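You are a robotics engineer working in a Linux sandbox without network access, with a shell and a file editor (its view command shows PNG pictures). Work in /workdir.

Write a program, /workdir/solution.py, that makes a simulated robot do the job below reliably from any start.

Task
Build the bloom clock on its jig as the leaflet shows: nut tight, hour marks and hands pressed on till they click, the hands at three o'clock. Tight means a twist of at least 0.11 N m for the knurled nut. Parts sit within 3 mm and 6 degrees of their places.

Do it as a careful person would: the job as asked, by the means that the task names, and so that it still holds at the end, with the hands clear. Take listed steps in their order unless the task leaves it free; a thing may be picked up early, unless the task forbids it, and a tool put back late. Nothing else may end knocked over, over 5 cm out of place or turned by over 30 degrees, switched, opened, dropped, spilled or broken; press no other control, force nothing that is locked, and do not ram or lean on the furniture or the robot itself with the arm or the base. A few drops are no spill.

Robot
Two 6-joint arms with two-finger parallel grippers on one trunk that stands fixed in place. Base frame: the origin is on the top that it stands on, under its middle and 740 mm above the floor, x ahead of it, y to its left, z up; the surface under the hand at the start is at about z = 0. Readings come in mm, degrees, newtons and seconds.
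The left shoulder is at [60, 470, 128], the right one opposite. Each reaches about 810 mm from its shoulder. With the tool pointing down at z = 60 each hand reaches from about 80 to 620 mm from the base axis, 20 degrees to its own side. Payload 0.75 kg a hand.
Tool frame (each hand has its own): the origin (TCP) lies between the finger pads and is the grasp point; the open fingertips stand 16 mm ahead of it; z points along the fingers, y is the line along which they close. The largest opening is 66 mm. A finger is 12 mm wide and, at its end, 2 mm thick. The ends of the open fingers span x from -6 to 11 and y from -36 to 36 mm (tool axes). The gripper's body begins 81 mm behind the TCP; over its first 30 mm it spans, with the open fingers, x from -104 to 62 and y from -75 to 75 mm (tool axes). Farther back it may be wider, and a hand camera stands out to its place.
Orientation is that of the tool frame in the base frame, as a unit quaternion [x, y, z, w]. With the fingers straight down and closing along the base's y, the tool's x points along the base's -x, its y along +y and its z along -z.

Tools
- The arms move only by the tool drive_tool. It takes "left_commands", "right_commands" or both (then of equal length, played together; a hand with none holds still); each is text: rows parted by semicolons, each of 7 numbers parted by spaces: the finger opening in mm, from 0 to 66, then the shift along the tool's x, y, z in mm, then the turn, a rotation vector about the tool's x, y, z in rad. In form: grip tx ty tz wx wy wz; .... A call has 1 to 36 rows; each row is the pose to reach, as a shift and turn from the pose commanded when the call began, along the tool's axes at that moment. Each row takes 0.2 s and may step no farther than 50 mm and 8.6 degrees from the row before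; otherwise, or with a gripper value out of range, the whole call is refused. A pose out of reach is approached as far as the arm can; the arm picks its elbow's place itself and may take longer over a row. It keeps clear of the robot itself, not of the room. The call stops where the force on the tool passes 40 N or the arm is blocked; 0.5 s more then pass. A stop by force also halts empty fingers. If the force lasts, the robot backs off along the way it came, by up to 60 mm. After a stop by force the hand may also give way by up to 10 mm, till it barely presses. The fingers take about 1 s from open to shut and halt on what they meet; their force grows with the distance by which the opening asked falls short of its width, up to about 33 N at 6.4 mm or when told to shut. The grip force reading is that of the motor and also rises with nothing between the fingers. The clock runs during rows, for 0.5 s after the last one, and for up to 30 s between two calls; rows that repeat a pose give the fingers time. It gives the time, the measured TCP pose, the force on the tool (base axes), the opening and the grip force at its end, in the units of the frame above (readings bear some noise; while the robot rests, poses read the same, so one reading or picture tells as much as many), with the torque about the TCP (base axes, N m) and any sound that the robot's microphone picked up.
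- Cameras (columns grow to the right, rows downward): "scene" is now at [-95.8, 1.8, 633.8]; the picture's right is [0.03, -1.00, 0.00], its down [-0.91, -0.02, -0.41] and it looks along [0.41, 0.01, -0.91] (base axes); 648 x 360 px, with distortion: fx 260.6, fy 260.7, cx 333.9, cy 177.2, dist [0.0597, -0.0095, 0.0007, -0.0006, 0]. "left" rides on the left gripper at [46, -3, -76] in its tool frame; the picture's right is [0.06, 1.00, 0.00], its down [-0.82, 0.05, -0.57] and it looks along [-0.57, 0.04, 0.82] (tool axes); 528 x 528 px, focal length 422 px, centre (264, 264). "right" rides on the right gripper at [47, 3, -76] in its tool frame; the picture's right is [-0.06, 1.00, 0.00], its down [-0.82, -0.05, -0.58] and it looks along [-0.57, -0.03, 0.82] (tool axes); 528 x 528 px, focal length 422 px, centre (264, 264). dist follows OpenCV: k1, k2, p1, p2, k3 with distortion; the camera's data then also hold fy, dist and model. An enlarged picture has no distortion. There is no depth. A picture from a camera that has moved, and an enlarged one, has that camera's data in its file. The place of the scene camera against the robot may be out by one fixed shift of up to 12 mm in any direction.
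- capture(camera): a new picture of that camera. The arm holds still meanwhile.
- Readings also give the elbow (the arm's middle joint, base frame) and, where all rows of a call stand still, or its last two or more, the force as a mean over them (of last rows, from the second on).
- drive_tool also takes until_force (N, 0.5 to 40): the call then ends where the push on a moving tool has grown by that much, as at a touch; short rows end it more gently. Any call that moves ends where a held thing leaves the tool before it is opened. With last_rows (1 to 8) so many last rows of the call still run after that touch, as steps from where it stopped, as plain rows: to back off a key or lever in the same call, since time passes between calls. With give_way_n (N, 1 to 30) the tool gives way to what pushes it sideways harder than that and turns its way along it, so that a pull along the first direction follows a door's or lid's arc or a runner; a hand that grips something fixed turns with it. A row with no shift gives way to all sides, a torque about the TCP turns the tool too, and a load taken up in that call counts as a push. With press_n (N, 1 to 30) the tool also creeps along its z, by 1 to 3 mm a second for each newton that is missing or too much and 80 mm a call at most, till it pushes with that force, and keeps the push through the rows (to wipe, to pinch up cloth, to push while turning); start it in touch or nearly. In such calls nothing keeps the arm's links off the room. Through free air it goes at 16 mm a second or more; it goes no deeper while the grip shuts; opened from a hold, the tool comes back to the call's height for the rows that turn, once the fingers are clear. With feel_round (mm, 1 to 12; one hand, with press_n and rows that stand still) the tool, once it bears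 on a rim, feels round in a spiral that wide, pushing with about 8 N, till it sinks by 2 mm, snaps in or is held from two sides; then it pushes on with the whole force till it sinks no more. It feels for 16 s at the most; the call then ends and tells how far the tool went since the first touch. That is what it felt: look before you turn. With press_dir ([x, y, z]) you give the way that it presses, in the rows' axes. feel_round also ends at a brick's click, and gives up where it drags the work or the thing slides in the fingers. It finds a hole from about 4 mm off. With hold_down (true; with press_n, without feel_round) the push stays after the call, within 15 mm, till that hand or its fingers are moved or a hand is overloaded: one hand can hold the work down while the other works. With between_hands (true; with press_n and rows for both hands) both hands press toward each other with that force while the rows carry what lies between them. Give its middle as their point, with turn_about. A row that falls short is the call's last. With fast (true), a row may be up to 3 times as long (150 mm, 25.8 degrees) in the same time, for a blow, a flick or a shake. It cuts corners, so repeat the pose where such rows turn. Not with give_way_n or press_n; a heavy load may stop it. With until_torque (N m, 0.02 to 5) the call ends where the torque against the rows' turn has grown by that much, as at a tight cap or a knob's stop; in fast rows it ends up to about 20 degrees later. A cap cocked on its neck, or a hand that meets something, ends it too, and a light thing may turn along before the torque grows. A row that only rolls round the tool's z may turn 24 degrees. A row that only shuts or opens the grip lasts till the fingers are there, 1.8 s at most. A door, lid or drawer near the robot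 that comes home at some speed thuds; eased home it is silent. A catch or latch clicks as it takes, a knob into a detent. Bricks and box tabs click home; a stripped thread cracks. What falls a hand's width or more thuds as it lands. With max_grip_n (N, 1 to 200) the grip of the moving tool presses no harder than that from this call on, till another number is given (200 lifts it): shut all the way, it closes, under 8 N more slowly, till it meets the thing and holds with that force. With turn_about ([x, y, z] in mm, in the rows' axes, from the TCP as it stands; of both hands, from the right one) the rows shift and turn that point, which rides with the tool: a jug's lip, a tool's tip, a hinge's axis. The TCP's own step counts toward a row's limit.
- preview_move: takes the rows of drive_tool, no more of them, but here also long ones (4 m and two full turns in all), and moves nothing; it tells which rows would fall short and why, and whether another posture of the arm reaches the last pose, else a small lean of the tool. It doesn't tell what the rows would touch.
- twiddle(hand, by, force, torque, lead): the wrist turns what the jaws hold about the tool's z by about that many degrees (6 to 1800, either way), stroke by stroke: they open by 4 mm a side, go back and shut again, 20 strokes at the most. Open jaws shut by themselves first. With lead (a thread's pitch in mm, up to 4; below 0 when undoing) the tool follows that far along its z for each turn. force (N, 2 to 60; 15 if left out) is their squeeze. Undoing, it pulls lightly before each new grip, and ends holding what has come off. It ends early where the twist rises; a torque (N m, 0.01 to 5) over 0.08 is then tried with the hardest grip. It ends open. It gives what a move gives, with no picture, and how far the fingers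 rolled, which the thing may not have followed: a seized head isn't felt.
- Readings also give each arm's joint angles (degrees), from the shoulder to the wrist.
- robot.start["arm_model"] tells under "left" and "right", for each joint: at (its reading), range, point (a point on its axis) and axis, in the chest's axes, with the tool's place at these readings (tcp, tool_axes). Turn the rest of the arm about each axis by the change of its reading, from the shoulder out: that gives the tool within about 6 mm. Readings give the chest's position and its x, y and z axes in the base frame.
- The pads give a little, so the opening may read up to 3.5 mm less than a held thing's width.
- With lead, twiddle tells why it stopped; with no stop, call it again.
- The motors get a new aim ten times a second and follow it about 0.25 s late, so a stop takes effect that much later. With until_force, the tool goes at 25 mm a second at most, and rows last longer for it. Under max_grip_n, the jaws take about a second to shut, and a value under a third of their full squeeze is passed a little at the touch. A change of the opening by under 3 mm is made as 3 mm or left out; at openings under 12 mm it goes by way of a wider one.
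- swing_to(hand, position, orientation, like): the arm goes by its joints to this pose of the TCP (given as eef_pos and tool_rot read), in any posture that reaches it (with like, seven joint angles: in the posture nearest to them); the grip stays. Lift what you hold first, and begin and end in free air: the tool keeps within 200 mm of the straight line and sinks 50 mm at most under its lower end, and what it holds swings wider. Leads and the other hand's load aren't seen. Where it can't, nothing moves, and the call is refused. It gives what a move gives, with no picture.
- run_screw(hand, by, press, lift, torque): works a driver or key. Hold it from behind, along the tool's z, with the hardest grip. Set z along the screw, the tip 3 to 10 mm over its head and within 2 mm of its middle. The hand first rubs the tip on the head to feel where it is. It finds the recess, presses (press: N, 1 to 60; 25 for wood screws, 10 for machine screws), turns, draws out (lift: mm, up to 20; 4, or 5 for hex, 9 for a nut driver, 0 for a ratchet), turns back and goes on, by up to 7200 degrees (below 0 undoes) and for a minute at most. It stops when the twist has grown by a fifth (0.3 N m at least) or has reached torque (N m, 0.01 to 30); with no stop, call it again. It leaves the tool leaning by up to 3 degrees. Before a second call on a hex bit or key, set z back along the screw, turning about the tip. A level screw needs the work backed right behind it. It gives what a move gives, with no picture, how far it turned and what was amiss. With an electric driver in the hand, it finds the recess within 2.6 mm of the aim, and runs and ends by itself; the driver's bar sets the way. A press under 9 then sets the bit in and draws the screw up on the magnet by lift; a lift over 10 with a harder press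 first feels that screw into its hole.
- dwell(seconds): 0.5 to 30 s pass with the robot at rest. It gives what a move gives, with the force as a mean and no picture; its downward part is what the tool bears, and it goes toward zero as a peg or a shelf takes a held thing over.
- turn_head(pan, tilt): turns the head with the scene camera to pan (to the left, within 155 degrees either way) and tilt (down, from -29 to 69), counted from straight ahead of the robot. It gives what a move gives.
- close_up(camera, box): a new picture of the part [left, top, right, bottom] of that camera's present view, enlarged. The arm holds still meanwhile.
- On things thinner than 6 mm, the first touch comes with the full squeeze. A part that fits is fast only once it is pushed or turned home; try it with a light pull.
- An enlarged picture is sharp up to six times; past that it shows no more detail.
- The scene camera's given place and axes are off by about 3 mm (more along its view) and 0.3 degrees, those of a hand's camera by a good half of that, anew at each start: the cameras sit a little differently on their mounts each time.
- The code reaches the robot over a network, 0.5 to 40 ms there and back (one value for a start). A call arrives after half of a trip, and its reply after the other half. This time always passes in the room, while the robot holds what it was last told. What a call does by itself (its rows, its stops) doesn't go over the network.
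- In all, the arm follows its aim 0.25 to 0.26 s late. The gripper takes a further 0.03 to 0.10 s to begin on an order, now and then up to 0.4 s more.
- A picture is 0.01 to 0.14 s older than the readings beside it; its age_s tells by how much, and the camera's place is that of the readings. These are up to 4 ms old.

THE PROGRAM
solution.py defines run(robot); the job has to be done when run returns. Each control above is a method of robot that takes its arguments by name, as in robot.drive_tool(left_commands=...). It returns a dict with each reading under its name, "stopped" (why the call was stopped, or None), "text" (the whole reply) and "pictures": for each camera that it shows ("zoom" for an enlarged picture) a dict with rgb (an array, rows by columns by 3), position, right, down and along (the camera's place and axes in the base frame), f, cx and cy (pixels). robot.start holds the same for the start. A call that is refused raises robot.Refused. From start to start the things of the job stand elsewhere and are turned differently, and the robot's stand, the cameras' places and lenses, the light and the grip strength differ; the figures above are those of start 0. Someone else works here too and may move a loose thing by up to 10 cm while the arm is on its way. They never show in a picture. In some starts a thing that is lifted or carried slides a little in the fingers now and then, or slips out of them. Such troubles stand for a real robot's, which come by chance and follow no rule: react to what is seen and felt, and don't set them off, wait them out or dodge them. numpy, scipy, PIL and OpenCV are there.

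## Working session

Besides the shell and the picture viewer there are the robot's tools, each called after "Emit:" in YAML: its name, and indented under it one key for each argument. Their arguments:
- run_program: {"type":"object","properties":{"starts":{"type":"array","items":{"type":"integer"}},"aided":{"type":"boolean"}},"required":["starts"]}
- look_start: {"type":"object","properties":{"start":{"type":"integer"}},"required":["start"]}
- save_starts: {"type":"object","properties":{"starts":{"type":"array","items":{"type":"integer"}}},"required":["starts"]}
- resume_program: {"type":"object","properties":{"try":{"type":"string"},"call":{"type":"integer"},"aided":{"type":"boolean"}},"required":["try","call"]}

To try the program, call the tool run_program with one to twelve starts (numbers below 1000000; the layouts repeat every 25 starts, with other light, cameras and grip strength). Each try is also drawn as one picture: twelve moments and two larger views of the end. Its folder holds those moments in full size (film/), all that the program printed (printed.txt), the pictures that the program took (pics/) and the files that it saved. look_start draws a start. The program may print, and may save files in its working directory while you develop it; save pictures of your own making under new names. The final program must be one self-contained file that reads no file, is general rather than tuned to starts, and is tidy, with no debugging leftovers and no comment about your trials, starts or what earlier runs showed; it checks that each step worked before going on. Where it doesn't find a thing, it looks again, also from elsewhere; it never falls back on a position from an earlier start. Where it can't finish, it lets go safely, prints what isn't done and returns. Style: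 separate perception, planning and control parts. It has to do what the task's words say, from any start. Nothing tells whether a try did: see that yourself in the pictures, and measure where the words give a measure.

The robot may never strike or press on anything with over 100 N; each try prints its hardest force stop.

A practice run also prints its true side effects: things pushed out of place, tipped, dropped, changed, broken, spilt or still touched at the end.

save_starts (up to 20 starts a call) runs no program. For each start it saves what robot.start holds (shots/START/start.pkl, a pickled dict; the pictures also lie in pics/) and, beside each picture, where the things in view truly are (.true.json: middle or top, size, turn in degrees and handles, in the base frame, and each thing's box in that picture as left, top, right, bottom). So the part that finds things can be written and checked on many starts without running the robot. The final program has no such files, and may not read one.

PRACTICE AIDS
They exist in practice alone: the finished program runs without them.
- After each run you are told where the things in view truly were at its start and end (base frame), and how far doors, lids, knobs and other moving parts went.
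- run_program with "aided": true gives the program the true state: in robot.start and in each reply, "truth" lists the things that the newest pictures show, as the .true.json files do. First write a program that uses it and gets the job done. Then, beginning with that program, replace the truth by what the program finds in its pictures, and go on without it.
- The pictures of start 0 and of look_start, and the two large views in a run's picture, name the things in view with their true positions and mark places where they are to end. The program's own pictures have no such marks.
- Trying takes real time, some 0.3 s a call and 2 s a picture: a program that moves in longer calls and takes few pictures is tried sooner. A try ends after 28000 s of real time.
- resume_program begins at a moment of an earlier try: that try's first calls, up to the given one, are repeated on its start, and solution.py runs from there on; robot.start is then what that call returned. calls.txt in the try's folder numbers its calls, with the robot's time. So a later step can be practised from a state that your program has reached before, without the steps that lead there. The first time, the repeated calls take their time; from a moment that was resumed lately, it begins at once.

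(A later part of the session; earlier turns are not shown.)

```bash
cd /workdir; cat src/l_transfer.py src/q_hand.py
```

```text
# ======================================================================================
# Planning: grasps and transfers
# ======================================================================================

# How a part is to be taken: the tool's pose in the part's frame, and the fingers' opening on the way in.
Grasp = namedtuple("Grasp", "tool opening")
HOVER = 28.0
RELEASE = 8.0


def squared(held):
    """A round part in the tool frame, turned about its axis so that its y lies across the fingers."""
    if held.kind not in ROUND:
        return held
    return Part(held.kind, held.frame @ pose(rotation=rot_z(heading(held.frame[1]) - 90)))


def spins_of(frame):
    """The turns about a levelled frame's axis at which the fingers close level."""
    return range(0, 360, 15) if abs(frame[2, 2]) > 0.97 else (0, 180)


def equivalents(kind, frame):
    """The frames in which a part would sit the same."""
    spins = spins_of(frame) if kind in ROUND else range(0, 360, 90 if kind == "movement" else 360)
    return [frame @ pose(rotation=rot_z(spin)) for spin in spins]


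def tool_on(kind, spin, pitch):
    """The tool's pose in a part's frame, with the fingertips as far down its sides as they may be."""
    grip, turn, slant = GRIPS[kind], tool_turn(spin, pitch), wrap(pitch, 180)
    if abs(slant) > 62:
        return pose(grip.middle * UP - turn @ (FINGERTIPS - 2 * UP), turn)
    aside = -2.6 if kind == "nut" and pitch == 0 else np.clip(-slant / 22, -2, 2)
    beyond = grip.middle - grip.lowest - (5 - abs(aside)) * abs(np.sin(np.radians(slant)))
    return pose((grip.middle + beyond * np.sign(turn[2, 2])) * UP - turn @ (FINGERTIPS + [aside, 0, 0]), turn)


def approach(tool):
    """The poses by which a hand comes to a grasp and leaves it."""
    return [backed(tool, distance) for distance in (0, 10, HOVER)] + [shifted(tool, HOVER * UP)]


def hover_over(tool, rise):
    """A pose this much higher, and shifted so that the hand's camera sees past what it holds."""
    sight = tool[:3, :3] @ SIGHT
    away = unit(tool[:3, 0] * [-1, -1, 0])
    return shifted(tool, rise * UP + 21 * sight[2] ** 2 * away * (1 if sight @ away > -0.1 else -1))


def pose_cost(base, tool):
    """How awkward a tool pose is; infinite if it can't be had."""
    lean = angle_between(tool[:3, 2], -UP)
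    joints = posture(base, tool) if lean < 61 else None
    return np.inf if joints is None else strain(joints) + (lean / 25) ** 2


def sight_cost(kind, spin):
    """A clock hand is best held with its blade aslant toward the camera, where it shows and hides nothing."""
    aslant = abs(wrap(spin))
    return 0 if kind not in BLADE_LENGTH or 105 <= aslant <= 150 else 2 if aslant in (0, 90) else np.inf


def room_cost(solids, base, tools, opening):
    """How cramped the first of some poses is; infinite if the hand can't be at each of them."""
    postures = [posture(base, tool) for tool in (shifted(tools[0], 5 * UP), *tools)]
    if any(joints is None for joints in postures) or any(clearance(solids, base, joints, opening + 2, None, 1) < 0.5 for joints in postures[1:]):
        return np.inf
    return 4 - clearance(solids, base, postures[0], opening + 12, None, 4)


def plan_seating(solids, base, held, seats, slack=0.0):
    """Of the seats, listed with a cost each, the best one for a part that is held so, and its whole cost."""
    back = inverse(held.frame)

    def room(seat):
        tool = shifted(seat @ back, slack * UP)
        tools = [tool, backed(tool, HOVER / 2), backed(tool, HOVER), hover_over(tool, 20 + GATES[held.kind][0][0])]
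        return room_cost(solids, base, tools, GRIPS[held.kind].width + RELEASE)

    options = [(cost + pose_cost(base, frame @ back), frame) for cost, seat in seats for frame in equivalents(held.kind, seat)]
    return cheapest(by_cost(options, room))


def plan_grasps(solids, base, part, seats, final=True):
    """Ways to take a part, with their costs, so that it can be brought to one of the seats, final ones or not."""
    kind, frame = part
    steep = kind in MARKS and (tilt_of(frame) > 15 or any(tilt_of(seat) > 15 for _, seat in seats))
    pitches = range(-175, 181, 5) if steep else {sense * pitch for pitch in (0, 10, 18, 25, 32, 39, 46) for sense in (-1, 1)}
    seatings = {}

    def rest_of_cost(option):
        spin, pitch, opening = option
        key = (pitch, 0 if kind in ROUND else spin)
        if key not in seatings:
            seatings[key] = plan_seating(solids, base, Part(kind, inverse(tool_on(kind, key[1], pitch))), seats)[0]
        if seatings[key] == np.inf:
            return np.inf
        return seatings[key] + room_cost(solids, base, approach(frame @ tool_on(kind, spin, pitch)), opening)

    poses = [(pose_cost(base, frame @ tool_on(kind, spin, pitch)) + (sight_cost(kind, spin) if final else 0), spin, pitch)
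             for spin in spins_of(frame) for pitch in pitches]
    options = [(cost + extra, (spin, pitch, GRIPS[kind].width + gap)) for cost, spin, pitch in poses for gap, extra in ((12, 0), (6, 2))]
    return ((cost, Grasp(tool_on(kind, spin, pitch), opening)) for cost, (spin, pitch, opening) in by_cost(options, rest_of_cost))


def plan_rough_grasps(solids, base, part):
    """Any holds on a part for which there is room, across whichever of its sides, with their costs."""
    corners = apply(part.frame, np.concatenate([turned_body(piece) for piece in PIECES[part.kind]]))
    options = []
    for yaw, pitch, aside in product(range(0, 360, 10), (0, -15, 15, -30, 30, 40), (0, -2.5, 2.5, -4.5, 4.5)):
        turn = tool_turn(yaw, pitch)
        across = (corners - middle_of(part)) @ turn[:, 1]
        tips = middle_of(part) + turn[:, 1] * (across.max() + across.min()) / 2
        tips[2] = corners[:, 2].min() + 0.3 * np.ptp(corners[:, 2]) + 4 * abs(np.sin(np.radians(pitch)))
        tool = pose(tips - turn @ (FINGERTIPS + [aside, 0, 0]), turn)
        options.append((pose_cost(base, tool) + abs(aside) + np.ptp(across) / 2, Grasp(inverse(part.frame) @ tool, np.ptp(across) + 4.5)))
    return by_cost(options, lambda grasp: room_cost(solids, base, approach(part.frame @ grasp.tool), grasp.opening))


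def plan_tap(solids, base, top, opening):
    """The tool pose that sets the corners of both fingertips on a point."""
    tools = [pose(top - turn @ FINGER_CORNER, turn) for turn in (tool_turn(yaw, 8) for yaw in range(0, 360, 15))]
    options = [(pose_cost(base, tool), tool) for tool in tools]
    _, tool = cheapest(by_cost(options, lambda tool: room_cost(solids, base, approach(tool), opening)))
    if tool is None:
        raise Trouble("there is no room to press from above")
    return tool


def free_spots(things, eye, count):
    """Places on the table, well apart, that are roomy, handy for the right arm and in the scene camera's sight."""
    points = np.array(list(product(range(130, 471, 20), range(-430, 31, 20), [10.0])))
    points = points[np.linalg.norm((points - SHOULDER["right"])[:, :2], axis=1) > 250]
    room = np.min([thing.distance(points) for thing in things], 0)
    worth = np.minimum(room, 110) - 0.15 * np.abs(np.linalg.norm((points - SHOULDER["right"])[:, :2], axis=1) - 340)
    spots = []
    for index in np.argsort(-worth):
        apart = all(flat_distance(points[index], spot) > 90 for spot in spots)
        if len(spots) < count and apart and room[index] > 35 and in_sight(things, eye, points[index], 8):
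            spots.append(points[index] * [1, 1, 0])
    return spots


def ways_to_rest(kind, things, eye, turn=None):
    """Ways to lay a part on a free spot of the table: so that it stays, or else leaning as it does with a turn."""
    if turn is not None:
        turns = [rot_z(way) @ turn for way in range(0, 360, 30)]
    else:
        turns = [rot_z(way) for way in range(0, 360, 45 if kind in BLADE_LENGTH else 360)]
        turns += [rot_z(way) @ rot_y(90) for way in range(0, 360, 45) if kind in MARKS]
    parts = [resting(kind, spot, 0, turn) for spot in free_spots(things, eye, 3) for turn in turns]
    return [part for part in parts if min(thing.distance(part_balls(part)[:, :3]).min() for thing in things) > 10]


def plan_stopovers(bench, eye, base, kind, seats, without=()):
    """Those of them from which an arm can take the part on to one of the seats, with a cost each."""
    solids = bench.solids(without)
    stops = [(cheapest(plan_grasps(solids, base, part, seats))[0], part.frame) for part in ways_to_rest(kind, bench.things(without), eye)]
    return [(cost, frame) for cost, frame in stops if cost < np.inf]


# ======================================================================================
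# Control: taking and placing parts with one hand
# ======================================================================================

class Hand:
    """Picks parts up and sets them down, measuring them with its own camera on the way."""

    def __init__(self, rig, side):
        self.rig, self.side, self.arm, self.bench = rig, side, rig.arms[side], rig.bench
        self.held = None

    @property
    def part(self):
        """The held part in the base frame."""
        return Part(self.held.kind, self.arm.tool @ self.held.frame)

    def hold(self, part):
        self.held = squared(Part(part.kind, inverse(self.arm.tool) @ part.frame))

    def height_over(self, seat):
        return self.part.frame[2, 3] - seat[2, 3]

    def travel(self, joints):
        self.rig.make_way(self.arm)
        self.rig.travel(self.arm, joints, self.held)

    def close_view(self, point, radius):
        view = self.rig.cameras.close(self.side, point, radius)
        for body in bodies_of(self.held.kind) if self.held is not None else ():
            view.cover(apply(self.part.frame, body))
        return view

    def view_of(self, part, spare):
        corners = apply(part.frame, np.concatenate(bodies_of(part.kind)))
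        middle = (corners.min(0) + corners.max(0)) / 2
        return self.rig.cameras.close(self.side, middle, np.linalg.norm(corners - middle, axis=1).max() + spare)

    def look_at(self, point, distance, avoid=(), best_pitch=0):
        """Brings the camera to where it sees a point; tells whether there is such a place."""
        for _, tool in plan_looks(self.bench.solids(), self.arm.base, point, distance, 50, avoid, best_pitch):
            if self.arm.reaches(tool):
                self.arm.grip = 50.0
                self.travel(posture(self.arm.base, tool))
                return True
        return False

    def examine(self, part):
        """How a loose part lies, as seen from near by; None if it is not made out."""
        sights = []
        while len(sights) < 2 and self.look_at(middle_of(part), 185, sights):
            sights.append(self.arm.tool[:3, :3] @ SIGHT)
            view = self.view_of(part, 12)
            found = measure_loose(view, part)
            trace("examine", view, found, part=part)
            if found is not None:
                return found
        return None

    def pick(self, part, grasps):
        """Takes a part by the first of some grasps that can be had, and lifts it clear; tells whether there was one."""
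        arm = self.arm
        grasp = next((grasp for _, grasp in grasps if arm.reaches(part.frame @ grasp.tool)), None)
        if grasp is None:
            return False
        arm.grip = grasp.opening
        self.travel(posture(arm.base, backed(part.frame @ grasp.tool, HOVER)))
        view = self.view_of(part, 6)
        seen = measure_part(view, [part], 4, 0.0 if abs(part.frame[2, 2]) > 0.97 else 2.0)
        trace("hover", view, seen, part=part, lean=angle_between(arm.tool[:3, 2], -UP), pitch=angle_between(grasp.tool[:3, 2], -UP))
        self.bench.replace(part, None)
        if seen is None:
            raise Trouble(f"the {part.kind} is no longer where it was")
        tool = seen.frame @ grasp.tool
        arm.slide(backed(tool, 3))
        arm.settle(FINGERTIPS, apply(tool, FINGERTIPS), 0.45, (-0.7, 0.7), tool[:3, 2])
        self.hold(seen)
        arm.set_grip(0, GRIPS[part.kind].squeeze)
        trace("gripped", None, None, opening=arm.opening, off=apply(inverse(tool) @ arm.tool, FINGERTIPS) - FINGERTIPS)
        arm.slide(shifted(arm.tool, HOVER * UP))
        return True

    def measure_held(self):
        """Finds out how the part lies between the fingers; tells whether that is about as was thought."""
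        part = self.part
        if not -4.5 < self.arm.opening - GRIPS[part.kind].width < 2:
            raise Trouble(f"the {part.kind} is not between the fingers")
        view = self.view_of(part, 8)
        seen = measure_in_fingers(view, part, self.arm.tool[:3, 1])
        trace("held", view, seen, part=part)
        if seen is None:
            raise Trouble(f"the {part.kind} has slipped")
        self.hold(seen)
        change = inverse(part.frame) @ self.part.frame
        return np.linalg.norm(change[:3, 3]) < 2 and np.linalg.norm(turn_vector(change[:3, :3])) < 4

    def seat_among(self, seats):
        """The best of some seats for the part as it is held, if it can be brought to any."""
        return plan_seating(self.bench.solids(), self.arm.base, self.held, seats, 0.8)[1]

    def hover(self, seats):
        """Carries the part to over the best of some seats, and tells which that is."""
        seat = self.seat_among(seats)
        if seat is None:
            raise Trouble(f"the {self.held.kind} can't be brought to its place as it is held")
        self.travel(posture(self.arm.base, hover_over(seat @ inverse(self.held.frame), GATES[self.held.kind][0][0] + 14)))
        return seat

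    def set_down(self, seats, measure=True):
        """Lays the part on the table."""
        seat = self.hover(seats)
        if measure:
            with suppress(Trouble):
                self.measure_held()
        self.arm.slide(shifted(seat @ inverse(self.held.frame), 4 * UP))
        self.arm.sink(max(self.height_over(seat), 0))
        self.bench.loose.append(self.let_go())

    def lower(self, seat):
        """Threads the part into or onto what takes it, and lets it down as far as it goes without force."""
        arm, kind = self.arm, self.held.kind
        # What the camera judges least well is how far away a thing is, so further tries aim beyond and short.
        for beyond in (0.0, 0.6, -0.6):
            goal = shifted(seat, beyond * unit(arm.tool[:3, :3] @ SIGHT * [1, 1, 0]))
            for height, within in GATES[kind]:
                if self.height_over(seat) > height or height == GATES[kind][-1][0]:
                    arm.slide(shifted(goal @ inverse(self.held.frame), (height + 3) * UP))
                    arm.settle(self.held.frame[:3, 3], goal[:3, 3] + height * UP, within, (0.6, 6))
            if self.ease_in(seat):
                return
            arm.slide(shifted(arm.tool, 4 * UP))
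            if not self.measure_held():
                break
        raise Trouble(f"the {kind} does not go into its place")

    def ease_in(self, seat):
        """Lets the part down by short steps, and shakes it where it sticks; tells whether it has gone in."""
        kind, shakes = self.held.kind, [0.9, 0.5]
        gate, rest, clicks = GATES[kind][-1][0], LOOSE_HEIGHT[kind], self.rig.link.clicks
        for _ in range(10):
            before = self.height_over(seat)
            step = before - max(min(before, gate) - 5, rest - 1.5)
            self.arm.sink(step)
            trace("sunk", None, None, off=self.part.frame[:3, 3] - seat[:3, 3])
            if kind in PRESSED and self.rig.link.clicks > clicks:
                return True
            if flat_distance(self.part.frame[:3, 3], seat[:3, 3]) > 2.2:
                return False
            if self.height_over(seat) < rest + 1.3:
                return True
            if self.height_over(seat) > before - step + 2.2:
                if not shakes:
                    break
                self.arm.shake(shakes.pop())
        return kind in PRESSED and self.height_over(seat) < gate - 2.4

    def press(self, point, clicks, forces):
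        """Presses down with a point of the tool frame, no harder than it takes to hear one more click than so many."""
        for force in forces:
            if self.rig.link.clicks == clicks:
                self.arm.push(point, force, 2.0)

    def tap(self, part, clicks):
        """Presses with the fingertips on the top of a part that is not held."""
        arm, top = self.arm, apply(part.frame, PIECES[part.kind][-1][-1][1] * UP)
        arm.grip = 7.0 if part.kind in BORE else 2.0
        tool = plan_tap(self.bench.solids(self.bench.fitted[-1:]), arm.base, top, arm.grip)
        self.travel(posture(arm.base, shifted(tool, HOVER * UP)))
        arm.slide(shifted(tool, 4 * UP))
        arm.settle(FINGER_CORNER, top, 0.5, (0.6, 8))
        arm.sink(apply(arm.tool, FINGER_CORNER)[2] - top[2] + 1)
        trace("tap", None, None, off=apply(arm.tool, FINGER_CORNER) - top, opening=arm.opening)
        self.press(FINGER_CORNER, clicks, (15, 22, 28))
        arm.slide(shifted(arm.tool, HOVER * UP))

    def see_seated(self, part):
        """A part that should be in its seat, as it is seen from near by; None if it is not there."""
        for avoid in ((), [self.arm.tool[:3, :3] @ SIGHT]):
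            if self.look_at(middle_of(part), 170, avoid):
                view = self.view_of(part, 8)
                seen = measure_part(view, ways_to_turn(part), 5, held=True)
                trace("seated", view, seen, part=part)
                if seen is not None and flat_distance(seen.frame[:3, 3], part.frame[:3, 3]) < 2.5 and seen.frame[2, 3] > part.frame[2, 3] - 3:
                    return seen
        return None

    def let_go(self):
        """Opens the fingers and draws back; gives the part as it was left."""
        part, self.held = self.part, None
        self.arm.relax()
        self.arm.set_grip(min(max(self.arm.opening, GRIPS[part.kind].width) + RELEASE, WIDE_OPEN))
        self.draw_back()
        return part

    def stand_over(self, nut, roll):
        """Brings the open fingers, straight down, to over the nut."""
        arm, point = self.arm, nut.frame[:3, 3]
        joints = posture(arm.base, pose(point + (HOVER + FINGERTIP_Z) * UP, tool_turn(heading(point - arm.base[:3, 3]))))
        arm.grip = GRIPS["nut"].width + RELEASE
        self.travel(joints if joints is None else np.r_[joints[:5], roll])

    def draw_back(self):
        self.arm.slide(backed(self.arm.tool, HOVER))

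    def grip_nut(self, nut, roll):
        """Takes hold of the nut on its thread, with the wrist at a roll; gives the nut as it is seen."""
        arm = self.arm
        arm.roll_to(roll)
        view = self.view_of(nut, 6)
        seen = measure_part(view, [nut], 4, 1.0, held=True)
        trace("nut", view, seen, part=nut)
        if seen is None:
            raise Trouble("the nut is not to be seen on its thread")
        tips = seen.frame[:3, 3] + 3.5 * UP
        if np.linalg.norm(apply(arm.tool, FINGERTIP_Z * UP) - tips) > 5:
            arm.slide(pose(tips + (FINGERTIP_Z + 2) * UP, arm.tool[:3, :3]))
        arm.settle(FINGERTIP_Z * UP, tips, 0.5, (-0.8, 0.8), UP)
        arm.set_grip(0)
        return seen

    def turn_nut(self, nut, seat):
        """Gives the nut one stroke, and the final twist if it comes down on the face; gives it and whether it is tight."""
        arm, tight = self.arm, False
        nut = self.grip_nut(nut, -150)
        begun = arm.joints[5]
        arm.drive([arm.bearing_down(1.5)])
        try:
            arm.roll_to(150, until_torque=0.07)
        except Stopped:
            height = nut.frame[2, 3] - seat[2, 3] - (arm.joints[5] - begun) / 360 * THREAD_PITCH
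            trace("met", None, None, h=height)
            if height < 1.2:
                arm.drive([arm.bearing_down(1.0)])
                tight = arm.twist(NUT_TWIST) > 0.85 * NUT_TWIST
            else:
                arm.roll_to(max(arm.aim[5] - 120, -165))
        return self.release_nut(nut, arm.joints[5] - begun), tight

    def undo_nut(self, nut):
        """Undoes the nut by half a turn, and gives it as it then sits."""
        nut = self.grip_nut(nut, 90)
        self.arm.roll_to(-90)
        return self.release_nut(nut, -180)

    def release_nut(self, nut, turned):
        self.arm.relax()
        self.arm.set_grip(GRIPS["nut"].width + RELEASE)
        return Part("nut", shifted(nut.frame, -turned / 360 * THREAD_PITCH * UP))

    def recover(self):
        """Gets clear after a mishap, and finds out whether anything is still between the fingers."""
        arm = self.arm
        if self.held is None and arm.grip == 0:
            arm.set_grip(min(arm.opening + RELEASE + 3, WIDE_OPEN))
        if arm.tool[2, 3] < 150:
            arm.follow([raised(arm.base, arm.joints, arm.tool[2, 3] + 45)], 10)
        if self.held is not None and arm.opening < 2:
            self.held = None
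            arm.set_grip(30)
```

```bash
cd /workdir; cat src/s_job.py src/t_run.py src/p_rig.py
```

```text
# ======================================================================================
# The job
# ======================================================================================

class Supply:
    """Finds the loose parts and gets them into the right hand."""

    def __init__(self, rig, hands):
        self.rig, self.bench, self.hands, self.hand = rig, rig.bench, hands, hands[0]

    @property
    def eye(self):
        return self.rig.cameras.present("scene").eye

    def examined(self, part):
        """A loose part as it is known from a close look; None if nothing is made out there."""
        if self.bench.is_examined(part):
            return part
        hand = self.hand if flat_distance(part.frame[:3, 3], self.hand.arm.base[:3, 3]) < 660 else self.hands[1]
        found = hand.examine(part)
        self.bench.replace(part, found)
        return found

    def surveyed(self, kind):
        """What the scene camera takes for parts of a kind; what seems to be of another size comes last."""
        self.rig.survey()
        return sorted((part for part in self.bench.loose if family(part.kind) == family(kind)), key=lambda part: part.kind != kind)

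    def searched(self, kind):
        """What the hands' cameras, going over the bench, take for further parts of a kind."""
        for y, x in product((-200, -380, -20, 160, -520), (150, 330, 480)):
            hand = self.hands[y > 100]
            if hand.look_at(np.array([x, y, 70.0]), 240, best_pitch=30):
                view = overhead([self.rig.cameras.whole(hand.side)], BENCH_LOW, BENCH_HIGH, 1.5)
                found = [part for part in find_parts(view, self.bench) if family(part.kind) == family(kind)]
                trace("search", None, None, at=[x, y], n=len(found))
                yield from (part for part in found if flat_distance(part.frame[:3, 3], view.eye) < view.eye[2]
                            and not any(same_part(part, known) for known in self.bench.loose))

    def relay(self, part, seats):
        """Lays a part that can't go straight to a seat where it can; tells whether that was possible."""
        stops = plan_stopovers(self.bench, self.eye, self.hand.arm.base, part.kind, seats, [part])
        for hand in self.hands:
            if hand.pick(part, plan_grasps(self.bench.solids([part]), hand.arm.base, part, stops, final=False)):
                hand.measure_held()
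                hand.set_down(stops)
                return True
        return False

    def move_aside(self, part):
        """Takes a part in any way and lays it on a free spot as it is; tells whether that was possible."""
        for hand in self.hands:
            if hand.pick(part, plan_rough_grasps(self.bench.solids([part]), hand.arm.base, part)):
                trace("aside", None, None, p=part.frame[:3, 3], axis=part.frame[:3, 2])
                self.put_away(hand, hand.part.frame[:3, :3])
                return True
        return False

    def make_room(self, part):
        """Moves a cramped part aside, or else one of its neighbours; tells whether that was possible."""
        near = sorted(self.bench.loose, key=lambda other: flat_distance(middle_of(other), middle_of(part)))
        near = (self.examined(other) for other in near if flat_distance(middle_of(other), middle_of(part)) < 75)
        return any(other is not None and self.move_aside(other) for other in near)

    def take(self, kind, seats):
        """Picks a part up, or else lays one more handily."""
        for look in (self.surveyed, self.searched):
            awkward = []
            for part in map(self.examined, look(kind)):
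                if part is not None and part.kind == kind:
                    if self.hand.pick(part, plan_grasps(self.bench.solids([part]), self.hand.arm.base, part, seats)):
                        self.hand.measure_held()
                        return
                    awkward.append(part)
                    trace("awkward", None, None, p=part.frame[:3, 3], axis=part.frame[:3, 2])
                    if look == self.searched:
                        break
            if any(self.relay(part, seats) for part in awkward) or any(self.make_room(part) for part in awkward):
                return
        raise Trouble(f"no {kind} can be taken")

    def bring(self, kind, seats):
        """Gets a part into the hand and over one of some seats, and tells which."""
        hand = self.hand
        for _ in range(8):
            if hand.held is None:
                self.take(kind, seats)
            if hand.held is not None and hand.held.kind == kind and hand.seat_among(seats) is not None:
                seat = hand.hover(seats)
                if hand.measure_held():
                    return seat
            elif hand.held is not None:
                self.put_away(hand)
        raise Trouble(f"the {kind} can't be brought to its place")

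    def put_away(self, hand, turn=None):
        """Lays a held part on a free spot: so that it stays, or else leaning as it does with a turn."""
        seats = [(0, part.frame) for part in ways_to_rest(hand.held.kind, self.bench.things(), self.eye, turn)]
        if turn is None and hand.seat_among(seats) is None:
            self.put_away(hand, hand.part.frame[:3, :3])
        else:
            hand.set_down(seats, measure=turn is None)

    def empty_hands(self):
        for hand in self.hands:
            if hand.held is not None:
                self.put_away(hand)

    def recover(self):
        for hand in self.hands:
            hand.recover()
            if hand.held is not None:
                try:
                    hand.measure_held()
                except Trouble:
                    self.put_away(hand, hand.part.frame[:3, :3])
            if hand.held is not None and hand is not self.hand:
                self.put_away(hand)


class Job:
    """The steps of the leaflet. Each can be begun anew after a mishap."""

    def __init__(self, robot):
        self.rig = Rig(robot)
        self.bench, self.cameras = self.rig.bench, self.rig.cameras
        self.hand, self.pair = Hand(self.rig, "right"), Pair(self.rig)
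        self.supply = Supply(self.rig, [self.hand, Hand(self.rig, "left")])
        self.movement = None
        self.tight = False
        self.clicks = None  # how many had been heard before a part was set in that is not home yet

    def steps(self):
        marks = [(f"{size} {number + 1}", partial(self.fit_mark, size))
                 for size in ("large mark", "small mark") for number in range(HOUR_SIZE.count(size))]
        return [("finding the kit", self.rig.set_up), ("measuring the jig", self.measure_jig), ("movement", self.fit_movement),
                ("washer", self.fit_washer), ("face", self.fit_face), ("nut", self.fit_nut),
                ("screwing the nut down", partial(self.screw_nut, 1.4)), ("tightening the nut", self.tighten_nut),
                ("measuring the face", self.measure_face), *marks, ("hour hand", partial(self.fit_hand, "hour hand", 3)),
                ("minute hand", partial(self.fit_hand, "minute hand", 12)), ("looking the clock over", self.look_over)]

    def recover(self):
        self.pair.recover()
        self.supply.recover()

    def measure_jig(self):
        bench = self.bench
        if not self.hand.look_at(apply(bench.jig, 52 * UP), 200):
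            raise Trouble("there is no place from which to look at the jig")
        view = self.hand.close_view(apply(bench.jig, 30 * UP), 110)
        jig, share, _ = fit_outline([view], jig_outline, bench.jig, (2, 2, 0.5, 0, 0, 1), (3, 1.5, 0.8, 0.4))
        trace("jig", view, jig, d=jig[:3, 3] - bench.jig[:3, 3], share=share)
        if share < 0.5:
            raise Trouble("the jig is not where it was seen")
        bench.jig = jig

    def bring_to_shaft(self, kind, turn):
        """Lets a part down over the movement's shaft; gives its seat."""
        seat = self.supply.bring(kind, [(0, pose(apply(self.movement, SEAT_HEIGHT[kind] * UP), turn))])
        self.movement = locate_shaft(self.hand.close_view(apply(self.movement, 38 * UP), 20), self.movement, SEAT_HEIGHT[kind])
        seat = pose(apply(self.movement, SEAT_HEIGHT[kind] * UP), seat[:3, :3])
        self.hand.lower(seat)
        return seat

    def leave(self, seat, within):
        """Lets go of a part that is not pressed on, and makes sure that it lies in its seat."""
        part = Part(self.hand.let_go().kind, seat)
        view = self.hand.view_of(part, 6)
        seen = measure_part(view, [part], 4)
        trace("left", view, seen, part=part)
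        if seen is None or flat_distance(seen.frame[:3, 3], seat[:3, 3]) > within:
            raise Trouble(f"the {part.kind} does not lie in its place")
        self.bench.fitted.append(seen)

    def fit_movement(self):
        seat = self.supply.bring("movement", [(0, pose([*self.bench.jig[:2, 3], NEST_FLOOR], self.bench.jig[:3, :3]))])
        self.hand.lower(seat)
        self.leave(seat, 2.5)
        self.movement = self.bench.fitted[-1].frame

    def fit_washer(self):
        self.leave(self.bring_to_shaft("washer", np.eye(3)), 2.5)

    def fit_face(self):
        pair, bench = self.pair, self.bench
        self.rig.survey()
        self.rig.find_face()
        shaft = locate_shaft(self.cameras.close("scene", apply(self.movement, 35 * UP), 30), self.movement, FACE_HEIGHT - NEST_FLOOR)
        seat = pose([*shaft[:2, 3], FACE_HEIGHT], bench.jig[:3, :3])
        pair.take(seat)
        pair.lift(FACE_HEIGHT + 60)
        pair.bring_to(shifted(seat, 60 * UP), 5, 20)
        pair.bring_to(shifted(seat, 32 * UP), 0.8)
        pair.bring_to(shifted(seat, 17.5 * UP), 0.5, 4)
        pair.carry(shifted(seat, -1.5 * UP), 3)
        pair.let_go()
        pair.look()
        bench.face = pair.face
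        if np.linalg.norm(pair.face[:3, 3] - seat[:3, 3]) > 2.5 or np.linalg.norm(turn_vector(seat[:3, :3].T @ pair.face[:3, :3])) > 3.5:
            raise Trouble("the face does not lie in its place")
        bench.face = pose([*pair.face[:2, 3], FACE_HEIGHT], rot_z(heading(pair.face[:3, 0])))

    def fit_nut(self):
        self.leave(shifted(self.bring_to_shaft("nut", np.eye(3)), LOOSE_HEIGHT["nut"] * UP), 3.0)

    def screw_nut(self, gap=-np.inf):
        """Screws the nut down till it is tight, or till no more than a gap is left under it."""
        hand, fitted, seat = self.hand, self.bench.fitted, self.movement @ pose(SEAT_HEIGHT["nut"] * UP)
        hand.stand_over(fitted[-1], -150)
        for _ in range(14):
            fitted[-1], self.tight = hand.turn_nut(fitted[-1], seat)
            if self.tight or fitted[-1].frame[2, 3] < seat[2, 3] + gap:
                hand.draw_back()
                return
        raise Trouble("the nut does not come down")

    def square_face(self):
        """Turns the face square on its shaft, with the nut eased if it is tight."""
        hand, pair, bench = self.hand, self.pair, self.bench
        if self.tight:
            hand.stand_over(bench.fitted[-1], 90)
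            bench.fitted[-1], self.tight = hand.undo_nut(bench.fitted[-1]), False
            hand.draw_back()
            self.rig.find_face()
        seat = pose(bench.face[:3, 3], bench.jig[:3, :3])
        pair.take(seat, deepest=-1.0)
        pair.bring_to(seat, 1.0)
        pair.let_go()

    def tighten_nut(self):
        """Tightens the nut on the face, which has to be square before and after."""
        for _ in range(8):
            self.rig.find_face()
            trace("square", None, None, yaw=heading(self.bench.face[:3, 0]) - heading(self.bench.jig[:3, 0]))
            if angle_between(self.bench.face[:3, 0], self.bench.jig[:3, 0]) > (3.0 if self.tight else 2.0):
                self.square_face()
            elif self.tight:
                return
            else:
                self.screw_nut()
        raise Trouble("the face can't be fixed square")

    def measure_face(self):
        """Measures the face anew now that it is fixed, and the arm against it."""
        self.rig.make_way()
        self.rig.calibrate_scene([FACE_HEIGHT])
        self.rig.calibrate(self.hand.arm, 5)
        trace("face", None, None, p=self.bench.face[:3, 3], yaw=heading(self.bench.face[:3, 0]), m=self.movement[:3, 3])
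        self.movement = pose([*self.bench.face[:2, 3], NEST_FLOOR], self.movement[:3, :3])

    def set_in(self, seat, clicks):
        """Presses the held part into its seat, as hard as the grip allows, and lets go of it."""
        hand = self.hand
        try:
            hand.press(hand.held.frame[:3, 3], clicks, (10, 15, 20))
        except Stopped:
            if hand.height_over(seat) > 3:
                raise
        trace("pushed", None, None, off=hand.part.frame[:3, 3] - seat[:3, 3], clicks=self.rig.link.clicks - clicks)
        self.bench.fitted.append(Part(hand.held.kind, seat))
        self.clicks = clicks
        hand.let_go()

    def press_home(self):
        """Presses from above on the part that was set in last, if it has not clicked yet."""
        part = self.bench.fitted[-1]
        if self.rig.link.clicks == self.clicks:
            seen = self.hand.see_seated(part)
            if seen is None:
                self.bench.fitted.pop()
                self.clicks = None
                raise Trouble(f"the {part.kind} has not stayed in its place")
            self.hand.tap(seen, self.clicks)
        if self.rig.link.clicks == self.clicks:
            raise Trouble(f"the {part.kind} does not click")
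        self.clicks = None

    def fit_mark(self, size):
        if self.clicks is None:
            face = self.bench.face
            holes = {hour: face @ pose(HOUR_HOLES[hour] - MARK_PIN * UP) for hour in range(12) if HOUR_SIZE[hour] == size}
            free = [hole for hole in holes.values() if not any(same_part(Part(size, hole), part) for part in self.bench.fitted)]
            seat = self.supply.bring(size, [(0, hole) for hole in free])
            hour = min(holes, key=lambda hour: flat_distance(holes[hour][:3, 3], seat[:3, 3]))
            hole = locate_hole(self.hand.close_view(apply(face, HOUR_HOLES[hour]), 14), face, hour)
            trace("hole", None, None, hour=hour, d=hole - apply(face, HOUR_HOLES[hour]), pitch=angle_between(self.hand.held.frame[:3, 2], -UP))
            seat, clicks = pose(hole - MARK_PIN * UP, seat[:3, :3]), self.rig.link.clicks
            self.hand.lower(seat)
            self.set_in(seat, clicks)
        self.press_home()

    def fit_hand(self, kind, hour):
        hand = self.hand
        if self.clicks is None:
            twelve = heading(self.bench.face[:3, 0] + self.bench.jig[:3, 0])
            clicks, seat = self.rig.link.clicks, self.bring_to_shaft(kind, rot_z(twelve - 30 * hour))
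            if self.rig.link.clicks == clicks:
                hand.measure_held()
                if abs(wrap(heading(hand.part.frame[:3, 0]) - heading(seat[:3, 0]))) > 2.0:
                    raise Trouble(f"the {kind} has turned in the fingers")
            self.set_in(seat, clicks)
        self.press_home()

    def look_over(self):
        """Takes both arms clear, and makes sure that each mark and each hand is to be seen in its place."""
        self.rig.make_way()
        view = self.cameras.close("scene", self.bench.face[:3, 3], 105)
        for part in (part for part in self.bench.fitted if part.kind in PRESSED):
            seen = measure_part(view, ways_to_turn(part), 3)
            trace("over", view if part is self.bench.fitted[-1] else None, seen, part=part)
            seen = seen or self.hand.see_seated(part)
            if seen is None or part.kind in BLADE_LENGTH and angle_between(seen.frame[:3, 0], part.frame[:3, 0]) > 5:
                raise Trouble(f"a {part.kind} is not to be seen in its place")
        self.rig.make_way()


TRIES = 8


def worked(name, action):
    """Does something, and tells whether it went through; prints what went wrong."""
    try:
        action()
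    except (Trouble, ArithmeticError, LookupError, RuntimeError, TypeError, ValueError, cv2.error) as trouble:
        print(f"{name}: {trouble}")
        trace("TROUBLE", None, None, why=why(trouble))
        return False
    return True


def carried_out(job, name, step):
    """Tries a step till it is done, getting clear after each mishap; tells whether it is done."""
    for _ in range(TRIES):
        if worked(name, step):
            checkpoint(name)
            return True
        any(worked("getting clear", job.recover) for _ in range(3))
    return False


def run(robot):
    job = Job(robot)
    steps = job.steps()
    while steps and carried_out(job, *steps[0]):
        steps.pop(0)
    if steps:
        worked("letting go", job.supply.empty_hands)
        worked("parking", job.rig.make_way)
        print("Not done:", ", ".join(name for name, _ in steps))
    else:
        print("The clock is built.")


# ======================================================================================
# Control: arms and cameras together
# ======================================================================================

class Rig:
    """The robot with what it knows of itself and of the bench."""

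    def __init__(self, robot):
        self.link = Link(robot)
        self.arms = {side: Arm(self.link, side) for side in SHOULDER}
        self.calibration = Calibration({side: arm.stated[:3, :3].T @ stated_frame(robot.start["pictures"][side])[:3, :3]
                                        for side, arm in self.arms.items()})
        self.cameras = Cameras(self.link, self.arms, self.calibration)
        self.bench = Bench()

    def travel(self, arm, goal, held=None, keep=25.0):
        """Takes an arm to a posture, round all that is known to stand on the bench."""
        if goal is None:
            raise Trouble("a pose is out of reach")
        way = plan_way(self.bench.solids(), arm.base, arm.joints, goal, max(arm.opening, arm.grip), held, keep)
        if way:
            arm.follow(way)

    def park(self, arm):
        if np.abs(arm.joints - park_posture(arm.base)).max() > 8:
            self.travel(arm, park_posture(arm.base))

    def make_way(self, arm=None):
        """Parks each arm but this one."""
        for other in self.arms.values():
            if other is not arm:
                self.park(other)

    def set_up(self):
        """Finds out where the fixed things stand and how the arms and cameras truly sit."""
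        self.calibration.forget()
        self.adopt_calibration()
        for arm in self.arms.values():
            arm.rest()
            self.park(arm)
            self.sight_fingertips(arm)
        self.link.call("turn_head", pan=-17, tilt=56)
        self.calibrate_scene()
        if self.bench.face_rest is None:
            self.bench.face_rest = pose(self.bench.face[:3, 3] * [1, 1, 0])
        self.survey_fixtures()
        for arm in self.arms.values():
            self.calibrate(arm, 8)
        if flat_distance(self.locate_face()[1][:3, 3], self.bench.face[:3, 3]) > 2:
            raise Trouble("the face has been moved")
        self.survey_fixtures()

    def survey_fixtures(self):
        view, bench = self.cameras.survey(), self.bench
        bench.leaflet, bench.jig = find_leaflet(view), find_jig(view)
        if bench.leaflet is None or bench.jig is None:
            raise Trouble("the jig or the leaflet is not to be seen")
        bench.board = find_board(view, bench.jig)
        bench.loose = find_parts(view, bench)

    def survey(self):
        """Looks over the bench anew; parts that were seen closely, or that are hidden now, are kept in mind."""
        self.make_way()
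        view, bench = self.cameras.survey(), self.bench
        board = find_board(view, bench.jig)
        bench.board = bench.board if board is None else board
        bench.loose = merged(bench, find_parts(view, bench), view.eye)
        trace("survey", None, None, n=[sum(part.kind == kind for part in bench.loose) for kind in PIECES], board=board if board is None else [*board[:2, 3], heading(board[:3, 0])])

    def adopt_calibration(self):
        for side, arm in self.arms.items():
            arm.base, arm.offsets = self.calibration.bases[side], self.calibration.offsets[side]

    def calibrate_scene(self, levels=(FACE_THICKNESS, FACE_REST_TOP + FACE_THICKNESS)):
        """Shows the face to the scene camera; its painted side lies at one of these heights."""
        view, face = self.locate_face()
        self.calibration.add_face(face, min(levels, key=lambda level: abs(level - face[2, 3])))
        self.add_sighting("scene", view.stated, inverse(view.frame) @ face)

    def add_sighting(self, camera, stated, seen):
        self.calibration.add_sighting(camera, stated, seen)
        self.calibration.solve()
        self.adopt_calibration()
        self.bench.face = self.calibration.faces[-1]

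    def find_face(self):
        self.make_way()
        self.bench.face = self.locate_face()[1]

    def locate_face(self):
        """A picture of the scene camera, and the face's pose in it."""
        for height in (FACE_REST_TOP + FACE_THICKNESS, FACE_THICKNESS):
            middle = spot_face(self.cameras.whole("scene"), [280, 0, height], 300)
            if middle is not None:
                view, guess = self.cameras.close("scene", middle, 115), pose(middle)
                variants = face_variants(view, guess, np.arange(-45, 45, 1.5), scales=(0.97, 1, 1.03))
                face = fit_face(view, search_face(view, guess, 20, variants))
                face = face if face is None else face_upright(view, face)
                if face is not None:
                    return view, face
        raise Trouble("the face is not to be seen")

    def sight_fingertips(self, arm):
        views = [self.cameras.close(arm.side, apply(arm.tool, FINGERTIPS + [0, side * arm.opening / 2, 0]), 16) for side in (-1, 1)]
        for view in views:
            view.covers = []
        tool, share, _ = fit_outline(views, partial(finger_outline, arm.opening), arm.tool, (3, 3, 3, 0, 0, 0), (4, 2.5, 1.2, 0.6, 0.3))
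        if share > 0.7:
            self.calibration.add_fingertips(arm.side, apply(inverse(views[0].frame) @ tool, FINGERTIPS))

    def calibrate(self, arm, count):
        """Shows the face to a hand's camera from several postures, keeping well clear while little is known."""
        known = sum(sighting.camera == arm.side for sighting in self.calibration.sightings)
        for joints in plan_face_looks(self.bench.solids(), arm.base, self.bench.face, count, 65 if known < 3 else 35):
            with suppress(Trouble):
                self.travel(arm, joints, keep=50 if known < 3 else 30)
                known += self.sight_face(arm, known < 2)
        self.park(arm)
        if known < 4:
            raise Trouble(f"the {arm.side} hand's camera does not make out the face")

    def sight_face(self, arm, rough):
        guess = self.bench.face
        view = self.cameras.close(arm.side, guess[:3, 3], 150 if rough else 110)
        middle = spot_face(view, guess[:3, 3], 100)
        if middle is None:
            return False
        turn = swing_onto(guess[:3, 3] - view.eye, middle - view.eye)
        guess = pose(view.eye + turn @ (guess[:3, 3] - view.eye), turn @ guess[:3, :3])
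        variants = face_variants(view, guess, np.arange(-9, 9.1, 1.5), (-6, -3, 0, 3, 6), np.arange(0.88, 1.13, 0.03))
        face = fit_face(view, search_face(view, guess, 15, variants))
        if face is not None:
            self.add_sighting(arm.side, arm.read, inverse(view.frame) @ face)
        return face is not None
```

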